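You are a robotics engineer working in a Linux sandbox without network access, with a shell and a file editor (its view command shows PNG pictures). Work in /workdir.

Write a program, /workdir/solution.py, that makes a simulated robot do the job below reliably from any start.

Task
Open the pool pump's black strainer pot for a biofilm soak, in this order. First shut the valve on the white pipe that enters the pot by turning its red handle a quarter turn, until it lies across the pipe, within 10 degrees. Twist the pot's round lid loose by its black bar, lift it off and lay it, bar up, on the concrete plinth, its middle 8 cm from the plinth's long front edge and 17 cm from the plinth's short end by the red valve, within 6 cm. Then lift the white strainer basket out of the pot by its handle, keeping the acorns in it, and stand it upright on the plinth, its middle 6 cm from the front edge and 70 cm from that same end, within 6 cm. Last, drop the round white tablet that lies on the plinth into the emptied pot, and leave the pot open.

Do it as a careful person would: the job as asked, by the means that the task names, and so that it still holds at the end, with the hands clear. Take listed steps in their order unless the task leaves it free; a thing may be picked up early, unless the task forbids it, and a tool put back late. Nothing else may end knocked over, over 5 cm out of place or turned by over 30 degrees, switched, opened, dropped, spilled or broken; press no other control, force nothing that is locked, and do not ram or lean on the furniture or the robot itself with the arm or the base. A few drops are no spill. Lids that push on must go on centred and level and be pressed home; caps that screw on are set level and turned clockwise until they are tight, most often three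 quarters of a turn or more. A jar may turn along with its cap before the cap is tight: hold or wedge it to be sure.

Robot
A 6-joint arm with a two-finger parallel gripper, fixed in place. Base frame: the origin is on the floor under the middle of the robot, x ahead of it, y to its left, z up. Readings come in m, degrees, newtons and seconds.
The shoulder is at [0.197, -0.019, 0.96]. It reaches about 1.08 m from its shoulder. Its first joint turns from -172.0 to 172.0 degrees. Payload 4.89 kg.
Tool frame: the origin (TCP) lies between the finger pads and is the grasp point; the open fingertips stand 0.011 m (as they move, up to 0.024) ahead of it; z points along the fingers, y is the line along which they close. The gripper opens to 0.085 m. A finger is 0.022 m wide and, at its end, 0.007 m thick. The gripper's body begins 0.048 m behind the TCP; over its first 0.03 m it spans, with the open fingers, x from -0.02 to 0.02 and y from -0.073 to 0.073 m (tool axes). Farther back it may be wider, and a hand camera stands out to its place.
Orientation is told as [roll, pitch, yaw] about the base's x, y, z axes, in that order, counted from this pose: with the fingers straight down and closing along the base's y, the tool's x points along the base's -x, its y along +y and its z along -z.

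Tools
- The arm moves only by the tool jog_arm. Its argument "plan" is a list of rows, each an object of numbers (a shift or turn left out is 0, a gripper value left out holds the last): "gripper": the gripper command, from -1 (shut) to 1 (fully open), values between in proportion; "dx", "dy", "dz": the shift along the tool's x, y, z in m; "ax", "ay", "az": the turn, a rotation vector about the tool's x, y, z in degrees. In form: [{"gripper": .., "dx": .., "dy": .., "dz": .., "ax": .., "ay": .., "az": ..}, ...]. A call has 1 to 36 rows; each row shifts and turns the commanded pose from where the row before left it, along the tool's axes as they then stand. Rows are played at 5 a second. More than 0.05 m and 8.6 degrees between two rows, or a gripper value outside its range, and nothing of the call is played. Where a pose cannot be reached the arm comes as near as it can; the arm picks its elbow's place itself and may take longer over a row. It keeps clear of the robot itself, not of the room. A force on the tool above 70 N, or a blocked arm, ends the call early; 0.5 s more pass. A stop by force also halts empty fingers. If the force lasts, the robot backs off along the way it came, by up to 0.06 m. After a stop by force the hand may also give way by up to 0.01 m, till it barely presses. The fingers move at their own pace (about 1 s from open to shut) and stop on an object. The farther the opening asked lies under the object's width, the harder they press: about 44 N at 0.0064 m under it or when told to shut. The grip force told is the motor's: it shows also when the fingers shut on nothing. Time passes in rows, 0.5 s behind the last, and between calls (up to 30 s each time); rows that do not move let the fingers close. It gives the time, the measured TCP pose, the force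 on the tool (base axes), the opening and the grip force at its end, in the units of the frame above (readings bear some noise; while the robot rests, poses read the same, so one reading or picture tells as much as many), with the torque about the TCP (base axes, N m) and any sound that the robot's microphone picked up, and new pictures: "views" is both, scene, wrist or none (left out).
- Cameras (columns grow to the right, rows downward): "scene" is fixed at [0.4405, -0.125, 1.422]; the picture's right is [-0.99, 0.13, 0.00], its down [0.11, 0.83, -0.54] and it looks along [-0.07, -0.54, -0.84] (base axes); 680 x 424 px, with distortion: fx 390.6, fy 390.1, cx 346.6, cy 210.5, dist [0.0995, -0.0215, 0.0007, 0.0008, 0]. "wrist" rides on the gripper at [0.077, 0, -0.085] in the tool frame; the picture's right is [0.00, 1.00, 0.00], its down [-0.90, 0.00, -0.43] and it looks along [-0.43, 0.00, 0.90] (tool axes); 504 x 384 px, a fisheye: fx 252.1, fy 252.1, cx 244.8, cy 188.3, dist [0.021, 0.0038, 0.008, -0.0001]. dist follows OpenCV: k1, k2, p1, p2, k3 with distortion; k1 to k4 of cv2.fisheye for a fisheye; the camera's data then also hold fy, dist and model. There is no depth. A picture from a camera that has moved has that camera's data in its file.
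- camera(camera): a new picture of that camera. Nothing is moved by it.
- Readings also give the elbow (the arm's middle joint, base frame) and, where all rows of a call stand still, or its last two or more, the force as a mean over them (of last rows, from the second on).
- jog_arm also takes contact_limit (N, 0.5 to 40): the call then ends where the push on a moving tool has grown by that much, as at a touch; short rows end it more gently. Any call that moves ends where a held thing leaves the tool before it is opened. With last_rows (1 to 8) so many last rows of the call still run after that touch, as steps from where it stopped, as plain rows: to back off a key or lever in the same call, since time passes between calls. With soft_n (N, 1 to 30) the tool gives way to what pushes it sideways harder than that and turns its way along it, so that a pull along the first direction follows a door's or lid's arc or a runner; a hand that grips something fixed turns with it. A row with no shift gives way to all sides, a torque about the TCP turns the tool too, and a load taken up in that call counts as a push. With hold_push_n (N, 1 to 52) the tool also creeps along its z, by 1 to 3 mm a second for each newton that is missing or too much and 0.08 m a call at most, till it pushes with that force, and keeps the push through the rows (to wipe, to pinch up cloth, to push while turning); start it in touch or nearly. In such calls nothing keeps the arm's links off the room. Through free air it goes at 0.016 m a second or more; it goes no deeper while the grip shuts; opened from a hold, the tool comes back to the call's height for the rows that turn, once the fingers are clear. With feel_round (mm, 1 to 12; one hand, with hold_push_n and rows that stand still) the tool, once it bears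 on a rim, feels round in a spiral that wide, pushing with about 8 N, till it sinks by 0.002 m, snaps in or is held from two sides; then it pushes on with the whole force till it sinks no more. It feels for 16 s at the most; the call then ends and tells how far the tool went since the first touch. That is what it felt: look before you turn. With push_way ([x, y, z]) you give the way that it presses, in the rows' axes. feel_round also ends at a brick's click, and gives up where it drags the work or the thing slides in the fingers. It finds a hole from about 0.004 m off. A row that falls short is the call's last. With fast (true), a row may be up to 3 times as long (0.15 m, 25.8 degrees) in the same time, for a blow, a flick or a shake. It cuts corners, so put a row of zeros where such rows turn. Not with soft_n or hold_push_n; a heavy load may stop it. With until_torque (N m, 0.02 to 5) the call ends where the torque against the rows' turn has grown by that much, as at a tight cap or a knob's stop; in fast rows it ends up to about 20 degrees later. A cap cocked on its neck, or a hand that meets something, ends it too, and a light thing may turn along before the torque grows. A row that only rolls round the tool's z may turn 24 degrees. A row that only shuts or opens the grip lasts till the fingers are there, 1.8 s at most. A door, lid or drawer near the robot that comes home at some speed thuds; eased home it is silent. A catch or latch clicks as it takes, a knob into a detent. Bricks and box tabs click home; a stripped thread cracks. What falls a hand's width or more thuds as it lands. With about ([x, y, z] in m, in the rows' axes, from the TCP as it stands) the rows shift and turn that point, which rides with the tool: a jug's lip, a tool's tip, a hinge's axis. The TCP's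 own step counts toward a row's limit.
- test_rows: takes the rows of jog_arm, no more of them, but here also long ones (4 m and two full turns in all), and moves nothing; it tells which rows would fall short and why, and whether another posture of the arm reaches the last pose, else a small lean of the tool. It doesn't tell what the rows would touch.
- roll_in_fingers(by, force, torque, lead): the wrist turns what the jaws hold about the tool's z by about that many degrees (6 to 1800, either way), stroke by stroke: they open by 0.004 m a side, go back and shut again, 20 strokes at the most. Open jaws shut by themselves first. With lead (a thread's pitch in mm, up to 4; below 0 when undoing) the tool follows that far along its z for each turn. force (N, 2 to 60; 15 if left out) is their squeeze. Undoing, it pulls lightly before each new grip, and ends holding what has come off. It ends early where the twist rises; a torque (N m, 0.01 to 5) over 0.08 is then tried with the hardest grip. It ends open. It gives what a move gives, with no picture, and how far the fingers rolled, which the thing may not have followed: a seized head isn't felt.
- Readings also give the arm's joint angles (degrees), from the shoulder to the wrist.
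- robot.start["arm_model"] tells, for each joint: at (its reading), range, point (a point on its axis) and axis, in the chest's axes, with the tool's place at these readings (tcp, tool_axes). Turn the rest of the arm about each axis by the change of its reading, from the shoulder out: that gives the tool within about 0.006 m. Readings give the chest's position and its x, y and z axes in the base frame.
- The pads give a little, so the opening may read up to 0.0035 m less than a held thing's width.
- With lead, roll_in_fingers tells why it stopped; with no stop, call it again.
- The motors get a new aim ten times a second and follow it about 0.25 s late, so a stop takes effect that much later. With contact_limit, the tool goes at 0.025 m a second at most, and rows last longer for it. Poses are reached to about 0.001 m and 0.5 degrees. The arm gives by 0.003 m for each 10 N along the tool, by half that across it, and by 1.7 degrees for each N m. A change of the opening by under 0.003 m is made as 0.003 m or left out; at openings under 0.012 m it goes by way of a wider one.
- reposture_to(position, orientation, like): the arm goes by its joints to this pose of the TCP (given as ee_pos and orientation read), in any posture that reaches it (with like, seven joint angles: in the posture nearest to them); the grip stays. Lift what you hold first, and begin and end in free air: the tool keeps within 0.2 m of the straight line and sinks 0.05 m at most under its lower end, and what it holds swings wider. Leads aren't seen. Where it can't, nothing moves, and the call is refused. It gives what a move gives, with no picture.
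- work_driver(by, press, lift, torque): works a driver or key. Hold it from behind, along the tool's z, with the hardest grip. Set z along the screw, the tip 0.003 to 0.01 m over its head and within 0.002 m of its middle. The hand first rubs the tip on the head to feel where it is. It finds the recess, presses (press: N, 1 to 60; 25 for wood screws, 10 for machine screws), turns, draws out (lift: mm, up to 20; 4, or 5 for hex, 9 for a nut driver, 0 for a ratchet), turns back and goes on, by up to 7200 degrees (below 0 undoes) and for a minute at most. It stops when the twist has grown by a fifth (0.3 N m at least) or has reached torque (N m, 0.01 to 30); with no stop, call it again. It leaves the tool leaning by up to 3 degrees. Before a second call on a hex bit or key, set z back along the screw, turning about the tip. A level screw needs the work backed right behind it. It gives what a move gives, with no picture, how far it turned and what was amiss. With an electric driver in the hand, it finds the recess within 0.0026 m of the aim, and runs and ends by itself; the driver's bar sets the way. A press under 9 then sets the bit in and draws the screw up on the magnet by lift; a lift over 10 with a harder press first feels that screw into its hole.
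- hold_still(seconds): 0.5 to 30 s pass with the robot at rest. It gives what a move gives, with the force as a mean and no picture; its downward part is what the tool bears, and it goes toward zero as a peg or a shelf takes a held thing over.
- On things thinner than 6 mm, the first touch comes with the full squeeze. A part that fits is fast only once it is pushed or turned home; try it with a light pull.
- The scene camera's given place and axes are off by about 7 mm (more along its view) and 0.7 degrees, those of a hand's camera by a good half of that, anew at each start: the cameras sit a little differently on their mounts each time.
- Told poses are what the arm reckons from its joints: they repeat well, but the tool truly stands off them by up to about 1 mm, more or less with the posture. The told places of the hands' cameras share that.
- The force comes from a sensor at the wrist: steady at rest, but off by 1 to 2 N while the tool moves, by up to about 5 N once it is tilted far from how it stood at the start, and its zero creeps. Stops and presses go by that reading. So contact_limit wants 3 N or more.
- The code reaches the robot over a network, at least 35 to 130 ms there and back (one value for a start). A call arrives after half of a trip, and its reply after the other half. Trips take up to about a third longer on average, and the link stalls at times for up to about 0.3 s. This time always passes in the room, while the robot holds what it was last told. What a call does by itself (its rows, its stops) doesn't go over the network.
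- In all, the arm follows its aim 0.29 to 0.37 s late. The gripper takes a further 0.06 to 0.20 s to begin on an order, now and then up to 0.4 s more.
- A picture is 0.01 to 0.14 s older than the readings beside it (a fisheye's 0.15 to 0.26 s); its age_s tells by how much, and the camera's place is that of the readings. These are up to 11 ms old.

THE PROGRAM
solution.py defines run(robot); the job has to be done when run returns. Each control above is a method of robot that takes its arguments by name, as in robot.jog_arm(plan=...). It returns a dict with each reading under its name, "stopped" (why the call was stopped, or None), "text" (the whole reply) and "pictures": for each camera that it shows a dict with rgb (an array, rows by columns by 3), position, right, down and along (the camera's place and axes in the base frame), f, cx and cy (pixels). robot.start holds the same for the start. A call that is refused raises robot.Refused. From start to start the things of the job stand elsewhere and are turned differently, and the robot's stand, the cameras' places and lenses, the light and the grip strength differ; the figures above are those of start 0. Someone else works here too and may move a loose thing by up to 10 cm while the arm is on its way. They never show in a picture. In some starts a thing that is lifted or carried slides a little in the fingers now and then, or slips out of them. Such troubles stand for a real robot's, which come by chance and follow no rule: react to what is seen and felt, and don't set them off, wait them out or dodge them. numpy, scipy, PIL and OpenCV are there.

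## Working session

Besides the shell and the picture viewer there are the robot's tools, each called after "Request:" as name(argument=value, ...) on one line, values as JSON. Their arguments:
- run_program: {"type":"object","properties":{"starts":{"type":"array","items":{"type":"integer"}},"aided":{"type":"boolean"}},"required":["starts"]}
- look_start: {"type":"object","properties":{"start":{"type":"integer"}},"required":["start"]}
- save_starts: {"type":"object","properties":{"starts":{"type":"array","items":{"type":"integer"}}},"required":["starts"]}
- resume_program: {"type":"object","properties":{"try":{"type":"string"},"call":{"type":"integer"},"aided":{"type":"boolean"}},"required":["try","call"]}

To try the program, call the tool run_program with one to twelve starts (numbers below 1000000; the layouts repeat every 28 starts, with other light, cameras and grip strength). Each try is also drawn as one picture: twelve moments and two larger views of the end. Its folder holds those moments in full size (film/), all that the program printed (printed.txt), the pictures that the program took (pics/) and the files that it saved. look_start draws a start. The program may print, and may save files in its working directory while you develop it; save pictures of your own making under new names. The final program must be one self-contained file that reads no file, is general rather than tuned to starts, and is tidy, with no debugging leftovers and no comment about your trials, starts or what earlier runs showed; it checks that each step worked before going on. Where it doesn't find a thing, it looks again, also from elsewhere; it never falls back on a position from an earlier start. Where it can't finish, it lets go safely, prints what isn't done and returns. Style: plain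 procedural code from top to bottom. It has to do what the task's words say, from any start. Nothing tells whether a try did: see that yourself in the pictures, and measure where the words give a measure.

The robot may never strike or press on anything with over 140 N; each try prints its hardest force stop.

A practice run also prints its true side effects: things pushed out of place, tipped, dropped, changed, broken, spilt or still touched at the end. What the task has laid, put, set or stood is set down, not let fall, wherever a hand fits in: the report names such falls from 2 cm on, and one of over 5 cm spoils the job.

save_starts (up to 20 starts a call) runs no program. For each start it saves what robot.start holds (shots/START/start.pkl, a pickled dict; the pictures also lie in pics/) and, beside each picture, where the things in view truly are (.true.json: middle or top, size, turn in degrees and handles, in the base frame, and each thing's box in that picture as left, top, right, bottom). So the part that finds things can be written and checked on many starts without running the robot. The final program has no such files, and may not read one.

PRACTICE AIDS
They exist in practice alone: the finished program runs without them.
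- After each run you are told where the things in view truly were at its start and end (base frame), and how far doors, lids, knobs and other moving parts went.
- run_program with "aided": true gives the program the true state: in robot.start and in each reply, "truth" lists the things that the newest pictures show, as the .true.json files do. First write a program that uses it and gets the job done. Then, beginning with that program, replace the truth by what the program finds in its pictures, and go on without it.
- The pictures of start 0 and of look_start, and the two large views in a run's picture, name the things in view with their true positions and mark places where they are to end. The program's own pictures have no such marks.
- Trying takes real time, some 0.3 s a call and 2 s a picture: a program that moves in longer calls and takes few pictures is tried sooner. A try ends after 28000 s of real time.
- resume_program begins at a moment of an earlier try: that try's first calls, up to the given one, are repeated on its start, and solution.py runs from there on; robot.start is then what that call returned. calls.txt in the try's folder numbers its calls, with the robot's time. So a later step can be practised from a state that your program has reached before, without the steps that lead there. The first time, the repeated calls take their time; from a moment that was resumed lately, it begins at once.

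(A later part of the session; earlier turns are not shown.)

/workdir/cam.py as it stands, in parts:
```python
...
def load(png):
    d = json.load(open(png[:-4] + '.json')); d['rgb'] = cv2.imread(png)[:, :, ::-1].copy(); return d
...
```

View /workdir/v/a.png

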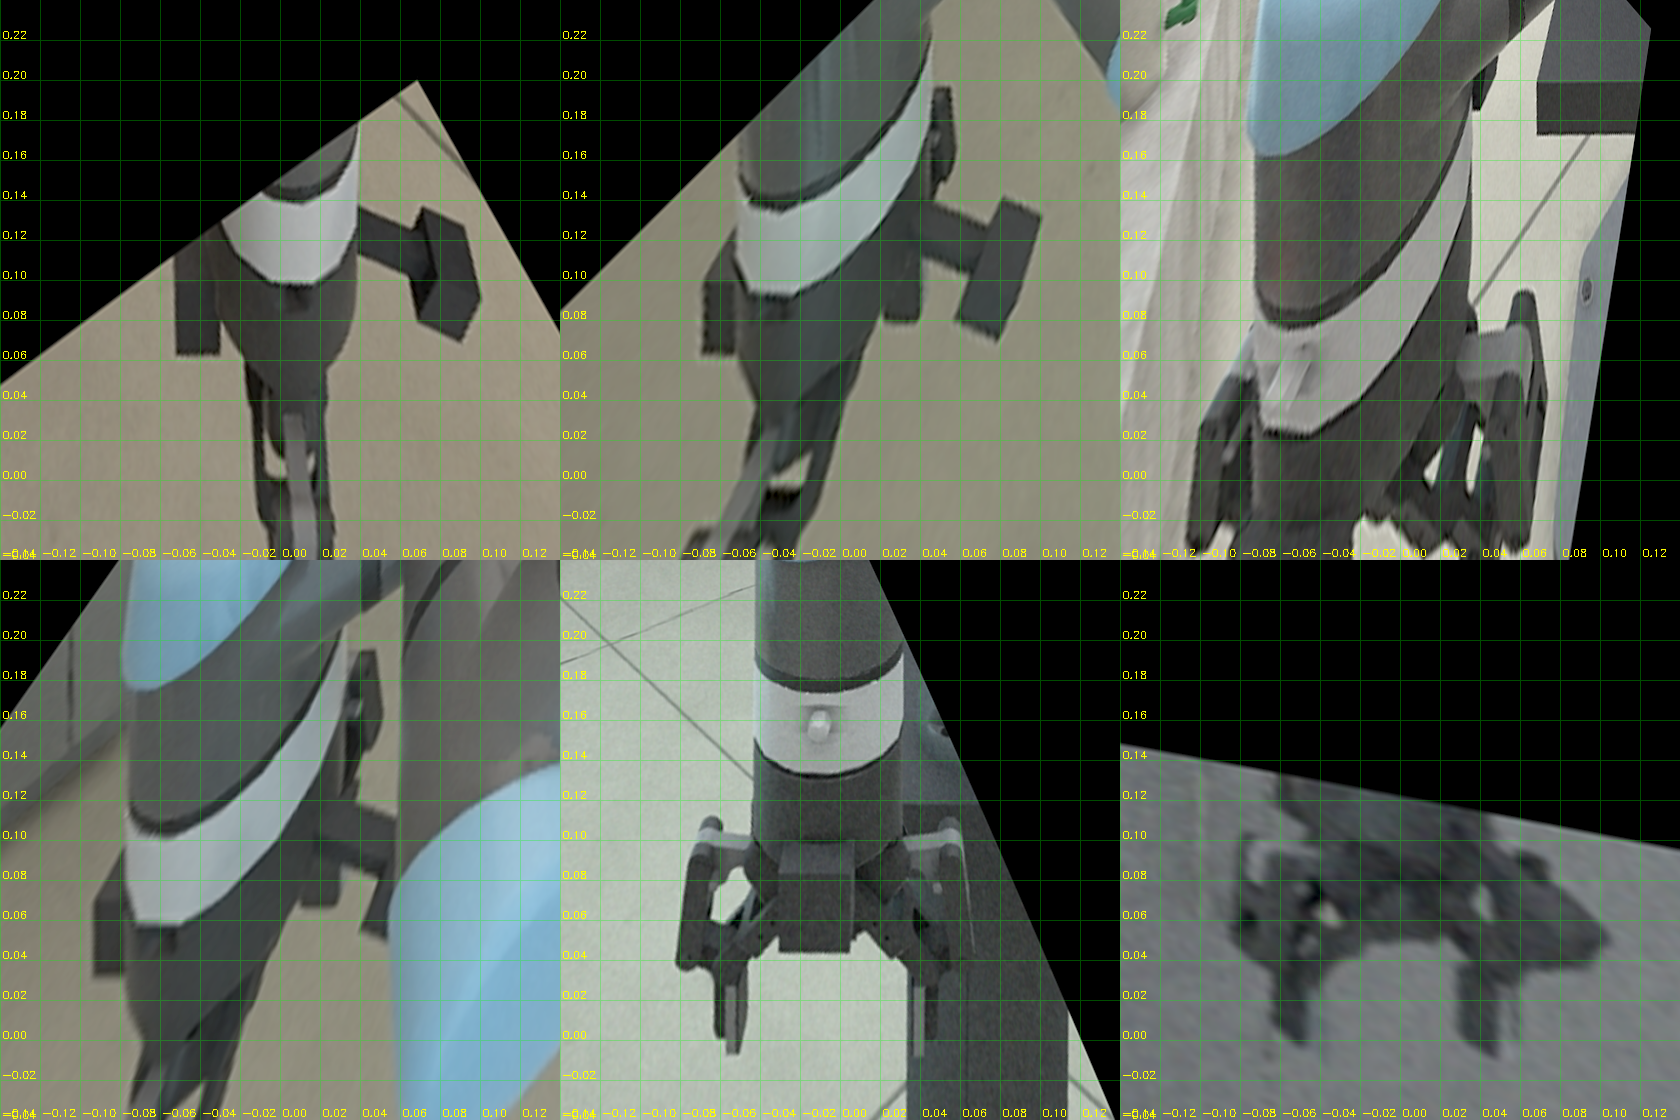

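View /workdir/v/b.png

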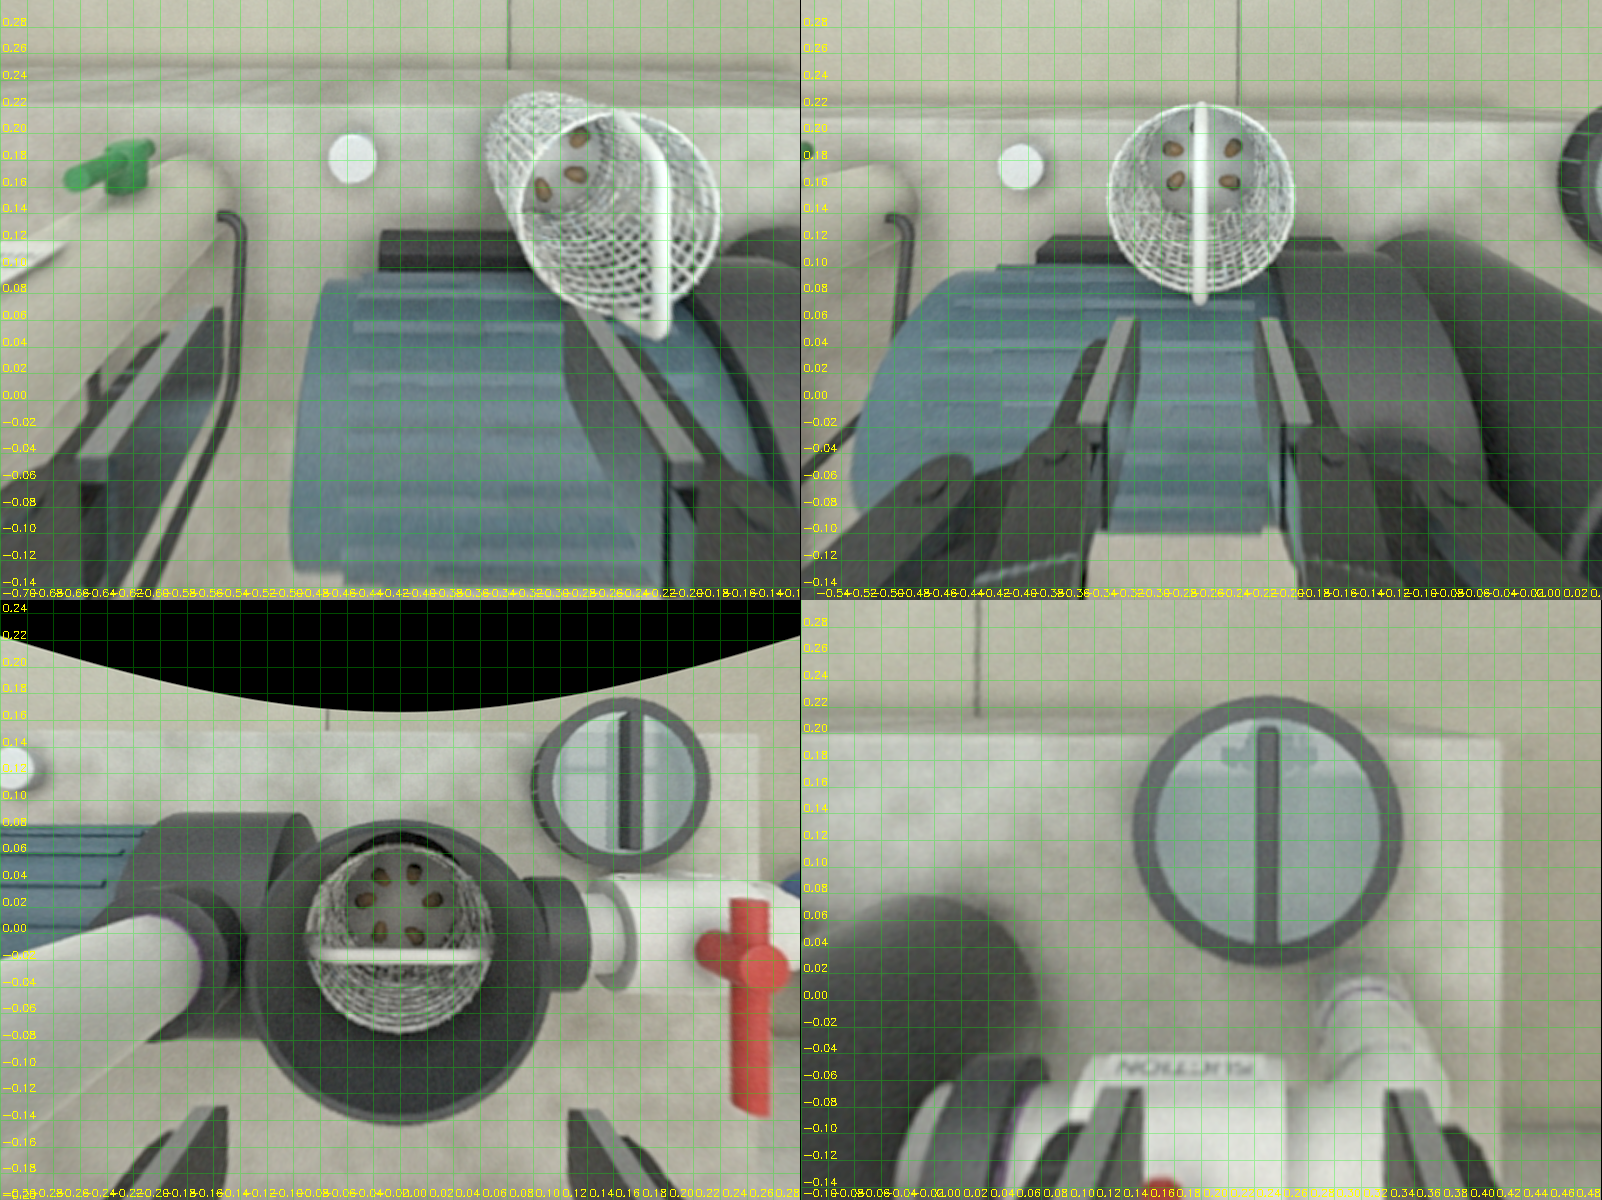

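```bash
cd /workdir; cat > vis.py <<'E'
import cv2
import numpy as np
from scipy.spatial.transform import Rotation

UP = np.array([0.0, 0.0, 1.0])
HANDLE_LENGTH, HANDLE_TAIL = 0.125, 0.04


def heading(degrees):
    angle = np.radians(degrees)
    return np.stack([np.cos(angle), np.sin(angle), 0 * angle], -1)


def bearing(vector):
    return np.degrees(np.arctan2(vector[1], vector[0]))


def camera_axes(picture):
    return np.column_stack([picture['right'], picture['down'], picture['along']])


def sample(picture, points):
    x, y, z = np.moveaxis((points - picture['position']) @ camera_axes(picture), -1, 0)
    off_axis = np.hypot(x, y) + 1e-9
    angle = np.arctan2(off_axis, z)
    scale = angle * np.polyval([*picture['dist'][::-1], 1], angle ** 2) / off_axis
    maps = [(picture['c' + name] + focal * value * scale).reshape(-1, z.shape[-1]).astype(np.float32)
            for name, focal, value in (('x', picture['f'], x), ('y', picture['fy'], y))]
    colours = cv2.remap(picture['rgb'].astype(np.float32), *maps, cv2.INTER_LINEAR, borderMode=cv2.BORDER_REPLICATE)
    return colours.reshape(points.shape)


def brightness(picture, points):
    return np.log(sample(picture, points).min(-1) + 20)


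def level_grid(middle, reach, pitch):
    steps = np.arange(-round(reach / pitch), round(reach / pitch) + 1) * pitch
    return middle + np.stack([*np.meshgrid(steps, steps), np.zeros((len(steps),) * 2)], -1)


def is_red(colours):
    red, green, blue = np.moveaxis(colours.astype(float), -1, 0)
    return red > 1.7 * np.maximum(green, blue) + 8


def largest_patch(mask):
    count, labels, stats, _ = cv2.connectedComponentsWithStats(mask.astype(np.uint8))
    return labels == 1 + np.argmax(stats[1:, cv2.CC_STAT_AREA]) if count > 1 else mask


def red_ray(picture):
    rows, columns = np.nonzero(largest_patch(is_red(picture['rgb'])))
    if len(rows) < 25:
        return None
    lens = np.array([[picture['f'], 0, picture['cx']], [0, picture['fy'], picture['cy']], [0, 0, 1]])
    model = cv2.fisheye if picture['model'] == 'fisheye' else cv2
    x, y = model.undistortPoints(np.array([[[columns.mean(), rows.mean()]]]), lens, np.array(picture['dist'], float)).ravel()
    ray = camera_axes(picture) @ [x, y, 1]
    return np.array(picture['position']), ray / np.linalg.norm(ray)


def find_handle(picture, near):
    grid = level_grid(near, 0.2, 0.001)
    points = grid[largest_patch(is_red(sample(picture, grid)))]
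    if len(points) < 800:
        return None
    middle = points.mean(0)
    way = np.linalg.eigh(np.cov(points.T))[1][:, -1]
    low, high = np.percentile((points - middle) @ way, [1, 99])
    if high < -low:
        way, low, high = -way, -high, -low
    along = (points - middle) @ way
    length = (high - low) / 0.975
    arms = [points[abs(along - low - share * length) < 0.08 * length].mean(0) for share in (0.08, 0.85)]
    way = heading(bearing(arms[1] - arms[0]))
    hub = arms[0] + way * ((middle - arms[0]) @ way + (low + high) / 2 - length * (0.5 - HANDLE_TAIL / HANDLE_LENGTH))
    return hub, bearing(way), length


def find_round(picture, near, reach, edges, pitch=0.002):
    outer = max(radius for radius, _ in edges) + 2 * pitch
    grid = level_grid(near, reach + outer, pitch)
    image = cv2.GaussianBlur(brightness(picture, grid), (0, 0), 1.0)
    slope = np.stack(np.gradient(image)[::-1])
    slope /= np.hypot(*slope) + 0.015
    offsets = level_grid(0, outer, pitch)
    distance = np.linalg.norm(offsets, axis=-1) + 1e-9
    weight = sum(sign * np.exp(-((distance - radius) / pitch) ** 2) for radius, sign in edges)
    weight /= abs(weight).sum()
    score = sum(cv2.filter2D(slope[k], -1, weight * offsets[..., k] / distance) for k in (0, 1))
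    score[np.linalg.norm(grid - near, axis=-1) > reach] = 0
    best = np.unravel_index(score.argmax(), score.shape)
    return grid[best], score[best]


def fit_round(picture, middle, radius, sign):
    ways = heading(np.arange(0, 360, 4.0))
    for span in (0.008, 0.004):
        radii = radius + np.arange(-span, span, 0.00025)
        profiles = sample(picture, middle + radii[:, None] * ways[:, None]).min(-1)
        slope = sign * np.gradient(cv2.GaussianBlur(profiles, (0, 0), 3, sigmaY=0.5), axis=1)
        points = ways[:, :2] * radii[slope.argmax(1), None]
        keep = slope.max(1) > 0.4 * np.median(slope.max(1))
        for _ in range(4):
            fit = np.linalg.lstsq(np.c_[2 * points, np.ones(len(points))][keep], (points[keep] ** 2).sum(1), rcond=None)[0]
            radius = np.sqrt(fit[2] + fit[:2] @ fit[:2])
            miss = abs(np.linalg.norm(points - fit[:2], axis=1) - radius)
            keep = miss <= 2.5 * np.median(miss)
        middle = middle + [*fit[:2], 0]
    return middle, radius, np.median(miss)


def find_bar(picture, middle, length, width, sign):
    turns, offsets = np.arange(0, 180, 1.0), np.arange(-0.03, 0.0301, 0.001)
    along = np.linspace(-length / 2, length / 2, 25)
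    points = (middle + offsets[:, None, None] * heading(turns + 90)[:, None, None]
              + along[:, None] * heading(turns)[:, None, None])
    profile = sign * brightness(picture, points).mean(-1)
    half = round(width / 0.002)
    kernel = np.r_[[-0.5 / 3] * 3, 0, np.ones(2 * half - 1) / (2 * half - 1), 0, [-0.5 / 3] * 3]
    score = cv2.filter2D(profile, -1, kernel[None])
    score[:, abs(offsets) > 0.012] = -1
    turn, offset = np.unravel_index(score.argmax(), score.shape)
    return middle + offsets[offset] * heading(turns[turn] + 90), turns[turn], score.max()


def find_edge(picture, start, end, outward, reach):
    offsets = np.arange(0, reach, 0.002)
    points = np.linspace(start, end, 60)[:, None] + offsets[:, None] * outward
    image = cv2.GaussianBlur(np.log(sample(picture, points) + 20), (0, 0), 1.2)
    step = np.linalg.norm(np.median(image[:, 4:] - image[:, :-4], axis=0), axis=-1)
    return offsets[step.argmax() + 2], step.max(), np.median(step)
E
cat > t1.py <<'E'
from vis import *
from cam import load,U,V,Z
import pickle,json,time
pot=np.array([0.417,-0.743,0]); W=lambda u,v,z: pot+u*U+v*V+z*Z
loc=lambda p: np.round([(p-pot)@U,(p-pot)@V,p[2]],4)
def L(r,n):
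    d=load(f'runs/{r}/pics/{n:03d}_wrist.png'); d['position']=np.array(d['position']); return d
for s in range(20):
    d=pickle.load(open(f'shots/{s}/start.pkl','rb'))
    T=[t for t in json.load(open(f'shots/{s}/pics/000_scene.true.json'))['things'] if t['name']=='suction valve']
    rays=[red_ray(d['pictures'][c]) for c in ('scene','wrist')]
    if None in rays: print(s,[r is None for r in rays]); continue
    A=[np.eye(3)-np.outer(r,r) for _,r in rays]; p=np.linalg.solve(sum(A),sum(a@o for a,(o,_) in zip(A,rays)))
    print(s,np.round(p-T[0]['centre'],3) if T else p,[round(np.linalg.norm(a@(p-o)),3) for a,(o,_) in zip(A,rays)],round(np.degrees(np.arccos(rays[0][1]@rays[1][1]))))
for n in (5,7,10,12,35):
    h=find_handle(L('003_start0',n),W(0.2,0,0.651)); print(n,loc(h[0]),h[1:])
for n in (86,89):
    h=find_handle(L('006_start0',n),W(0.2,0,0.651)); print(n,loc(h[0]),h[1:])
for n in (2,5,12,15,18):
    p=L('003_start0',n); t=time.time()
    c,s=find_round(p,W(0.02,0.01,0.675),0.1,[(0.079,-1),(0.095,1)]); f=fit_round(p,c,0.079,-1); g=fit_round(p,c,0.095,1)
    b=find_bar(p,f[0]+0.02*Z,0.11,0.016,-1)
    print(n,loc(c),round(s,2),loc(f[0]),np.round(f[1:],4),loc(g[0]),np.round(g[1:],4),loc(b[0]),b[1:],round(time.time()-t,2))
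for r,n in (('003_start0',2),('003_start0',18),('003_start0',20),('003_start0',23),('003_start0',25),('006_start0',89),('006_start0',107),('006_start0',109),('006_start0',111),('006_start0',117),('006_start0',119)):
    p=L(r,n); c,s=find_round(p,W(-0.35,0.14,0.44),0.25,[(0.025,-1)]); f=fit_round(p,c,0.025,-1)
    print('tab',n,loc(c),round(s,2),loc(f[0]),np.round(f[1:],4))
for n in (5,7,12):
    p=L('003_start0',n); print(find_edge(p,W(0.1,0.1,0.42),W(0.36,0.1,0.42),V,0.2),find_edge(p,W(0.37,0.06,0.42),W(0.37,0.18,0.42),U,0.2))
for n in (89,91,94):
    p=L('006_start0',n); c,s=find_round(p,W(0,0,0.59),0.05,[(0.069,-1),(0.063,1)]); f=fit_round(p,c,0.069,-1); b=find_bar(p,W(0,0,0.643),0.07,0.009,1)
    print('bk',n,loc(c),round(s,2),loc(f[0]),np.round(f[1:],4),loc(b[0]),b[1:])
for n in (117,119):
    p=L('006_start0',n); c,s=find_round(p,W(-0.25,0.14,0.56),0.15,[(0.069,-1),(0.063,1)]); f=fit_round(p,c,0.069,-1); b=find_bar(p,c+0.053*Z,0.07,0.009,1)
    print('bk',n,loc(c),round(s,2),loc(f[0]),np.round(f[1:],4),loc(b[0]),b[1:])
E
python3 t1.py
```

```text
0 [ 0.    -0.003  0.002] [np.float64(0.001), np.float64(0.001)] 54
1 [ 0.009  0.004 -0.004] [np.float64(0.006), np.float64(0.006)] 68
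2 [ 0.011 -0.001 -0.002] [np.float64(0.001), np.float64(0.001)] 68
3 [-0.004 -0.002  0.004] [np.float64(0.003), np.float64(0.003)] 45
4 [0.01  0.009 0.002] [np.float64(0.002), np.float64(0.002)] 55
5 [-0.004  0.023  0.034] [np.float64(0.006), np.float64(0.006)] 30
6 [ 0.011  0.    -0.005] [np.float64(0.003), np.float64(0.003)] 65
7 [ 0.002  0.003 -0.005] [np.float64(0.006), np.float64(0.006)] 58
8 [-0.004  0.011 -0.003] [np.float64(0.012), np.float64(0.012)] 35
9 [0.003 0.007 0.011] [np.float64(0.005), np.float64(0.005)] 29
10 [ 0.016 -0.003 -0.002] [np.float64(0.008), np.float64(0.008)] 26
11 [ 0.014 -0.008 -0.012] [np.float64(0.004), np.float64(0.004)] 40
12 [0.002 0.007 0.015] [np.float64(0.004), np.float64(0.004)] 55
13 [ 0.007 -0.009 -0.014] [np.float64(0.007), np.float64(0.007)] 43
14 [0.009 0.006 0.002] [np.float64(0.0), np.float64(0.0)] 60
15 [-0.006 -0.003  0.011] [np.float64(0.002), np.float64(0.002)] 59
16 [0.002 0.017 0.023] [np.float64(0.013), np.float64(0.013)] 28
17 [ 0.015  0.    -0.019] [np.float64(0.002), np.float64(0.002)] 45
18 [False, True]
19 [ 0.009 -0.016 -0.012] [np.float64(0.004), np.float64(0.004)] 28
5 [ 2.096e-01 -3.000e-04  6.510e-01] (np.float64(44.72641713155764), np.float64(0.12323384119597812))
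7 [ 2.094e-01 -2.000e-04  6.510e-01] (np.float64(44.57254430455572), np.float64(0.12473395853107808))
10 [ 2.145e-01 -6.000e-04  6.510e-01] (np.float64(44.64930936222876), np.float64(0.1255393537195764))
12 [2.104e-01 1.000e-04 6.510e-01] (np.float64(43.1929547882162), np.float64(0.13023174538728263))
35 [0.2081 0.0008 0.651 ] (np.float64(44.34831770175821), np.float64(0.12250680074657731))
86 [2.101e-01 2.000e-04 6.510e-01] (np.float64(-46.26954690643455), np.float64(0.13698633901601864))
89 [ 0.2061 -0.0052  0.651 ] (np.float64(-42.99011075227432), np.float64(0.12597601218305174))
2 [-1.20e-03  1.00e-04  6.75e-01] 0.51 [-0.001   0.0024  0.675 ] [0.079  0.0003] [-0.0015  0.0053  0.675 ] [0.0983 0.001 ] [-0.0016  0.0133  0.695 ] (np.float64(48.0), np.float32(0.2525357)) 0.06
5 [4.40e-03 1.00e-04 6.75e-01] 0.36 [0.0027 0.0024 0.675 ] [0.0785 0.0003] [0.007  0.0013 0.675 ] [0.0956 0.0019] [0.0027 0.0134 0.695 ] (np.float64(45.0), np.float32(0.39320508)) 0.05
12 [2.00e-04 1.50e-03 6.75e-01] 0.59 [-3.00e-04  1.00e-03  6.75e-01] [0.0786 0.    ] [-0.0008  0.0026  0.675 ] [0.0968 0.0007] [-0.0007  0.012   0.695 ] (np.float64(47.0), np.float32(0.42225674)) 0.05
15 [2.00e-04 1.50e-03 6.75e-01] 0.64 [-1.00e-04  1.80e-03  6.75e-01] [0.0784 0.    ] [-4.00e-04  1.80e-03  6.75e-01] [0.0953 0.    ] [-1.00e-04  1.80e-03  6.95e-01] (np.float64(45.0), np.float32(0.5127172)) 0.04
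18 [-0.0026 -0.0013  0.675 ] 0.45 [-0.0026  0.0032  0.675 ] [0.0787 0.0003] [-1.80e-03  3.00e-04  6.75e-01] [0.0946 0.0008] [-0.0024  0.0142  0.695 ] (np.float64(44.0), np.float32(0.19807784)) 0.05
tab 2 [-0.4433  0.1513  0.44  ] 0.84 [-0.4429  0.1519  0.44  ] [0.0243 0.0004]
tab 18 [-0.4448  0.1527  0.44  ] 0.84 [-0.4439  0.1521  0.44  ] [0.0245 0.0004]
tab 20 [-0.4462  0.1513  0.44  ] 0.85 [-0.4468  0.1505  0.44  ] [0.0242 0.0003]
tab 23 [-0.449   0.1485  0.44  ] 0.84 [-0.4491  0.15    0.44  ] [0.0244 0.0003]
tab 25 [-0.4476  0.1499  0.44  ] 0.85 [-0.4477  0.1493  0.44  ] [0.0251 0.0005]
tab 89 [-0.4405  0.1485  0.44  ] 0.85 [-0.4404  0.1484  0.44  ] [0.0243 0.0004]
tab 107 [-0.4433  0.1513  0.44  ] 0.84 [-0.4432  0.1502  0.44  ] [0.0245 0.0003]
tab 109 [-0.4462  0.1485  0.44  ] 0.62 [-0.4448  0.1468  0.44  ] [0.0261 0.0014]
tab 111 [-0.4462  0.1513  0.44  ] 0.86 [-0.4455  0.1504  0.44  ] [0.0244 0.0002]
tab 117 [-0.4448  0.1499  0.44  ] 0.85 [-0.4459  0.15    0.44  ] [0.0242 0.0002]
tab 119 [-0.4476  0.1499  0.44  ] 0.86 [-0.4482  0.1493  0.44  ] [0.0243 0.0002]
(np.float64(0.096), np.float32(0.31979376), np.float32(0.0122179445)) (np.float64(0.056), np.float32(0.4148289), np.float32(0.008284465))
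(np.float64(0.094), np.float32(0.13044167), np.float32(0.004658714)) (np.float64(0.056), np.float32(0.3114246), np.float32(0.00707471))
(np.float64(0.094), np.float32(0.16495718), np.float32(0.005822694)) (np.float64(0.054), np.float32(0.28940856), np.float32(0.005808346))
bk 89 [-0.0014 -0.0042  0.59  ] 0.57 [-0.0007 -0.0035  0.59  ] [0.0703 0.0003] [0.    0.    0.643] (np.float64(45.0), np.float32(0.8427894))
bk 91 [-0.0028  0.0028  0.59  ] 0.59 [-0.0037  0.0016  0.59  ] [0.0703 0.0002] [0.    0.002 0.643] (np.float64(45.0), np.float32(0.80670786))
bk 94 [-0.0057  0.0028  0.59  ] 0.48 [-0.0046  0.0019  0.59  ] [0.0707 0.0002] [1.00e-04 3.00e-03 6.43e-01] (np.float64(44.0), np.float32(0.79103553))
bk 117 [-0.25    0.1541  0.56  ] 0.44 [-0.2504  0.1518  0.56  ] [0.0709 0.    ] [-0.251   0.1541  0.613 ] (np.float64(135.0), np.float32(0.44133106))
bk 119 [-0.2528  0.1541  0.56  ] 0.4 [-0.2515  0.1532  0.56  ] [0.0676 0.0012] [-0.2508  0.1541  0.613 ] (np.float64(135.0), np.float32(0.44453895))
```

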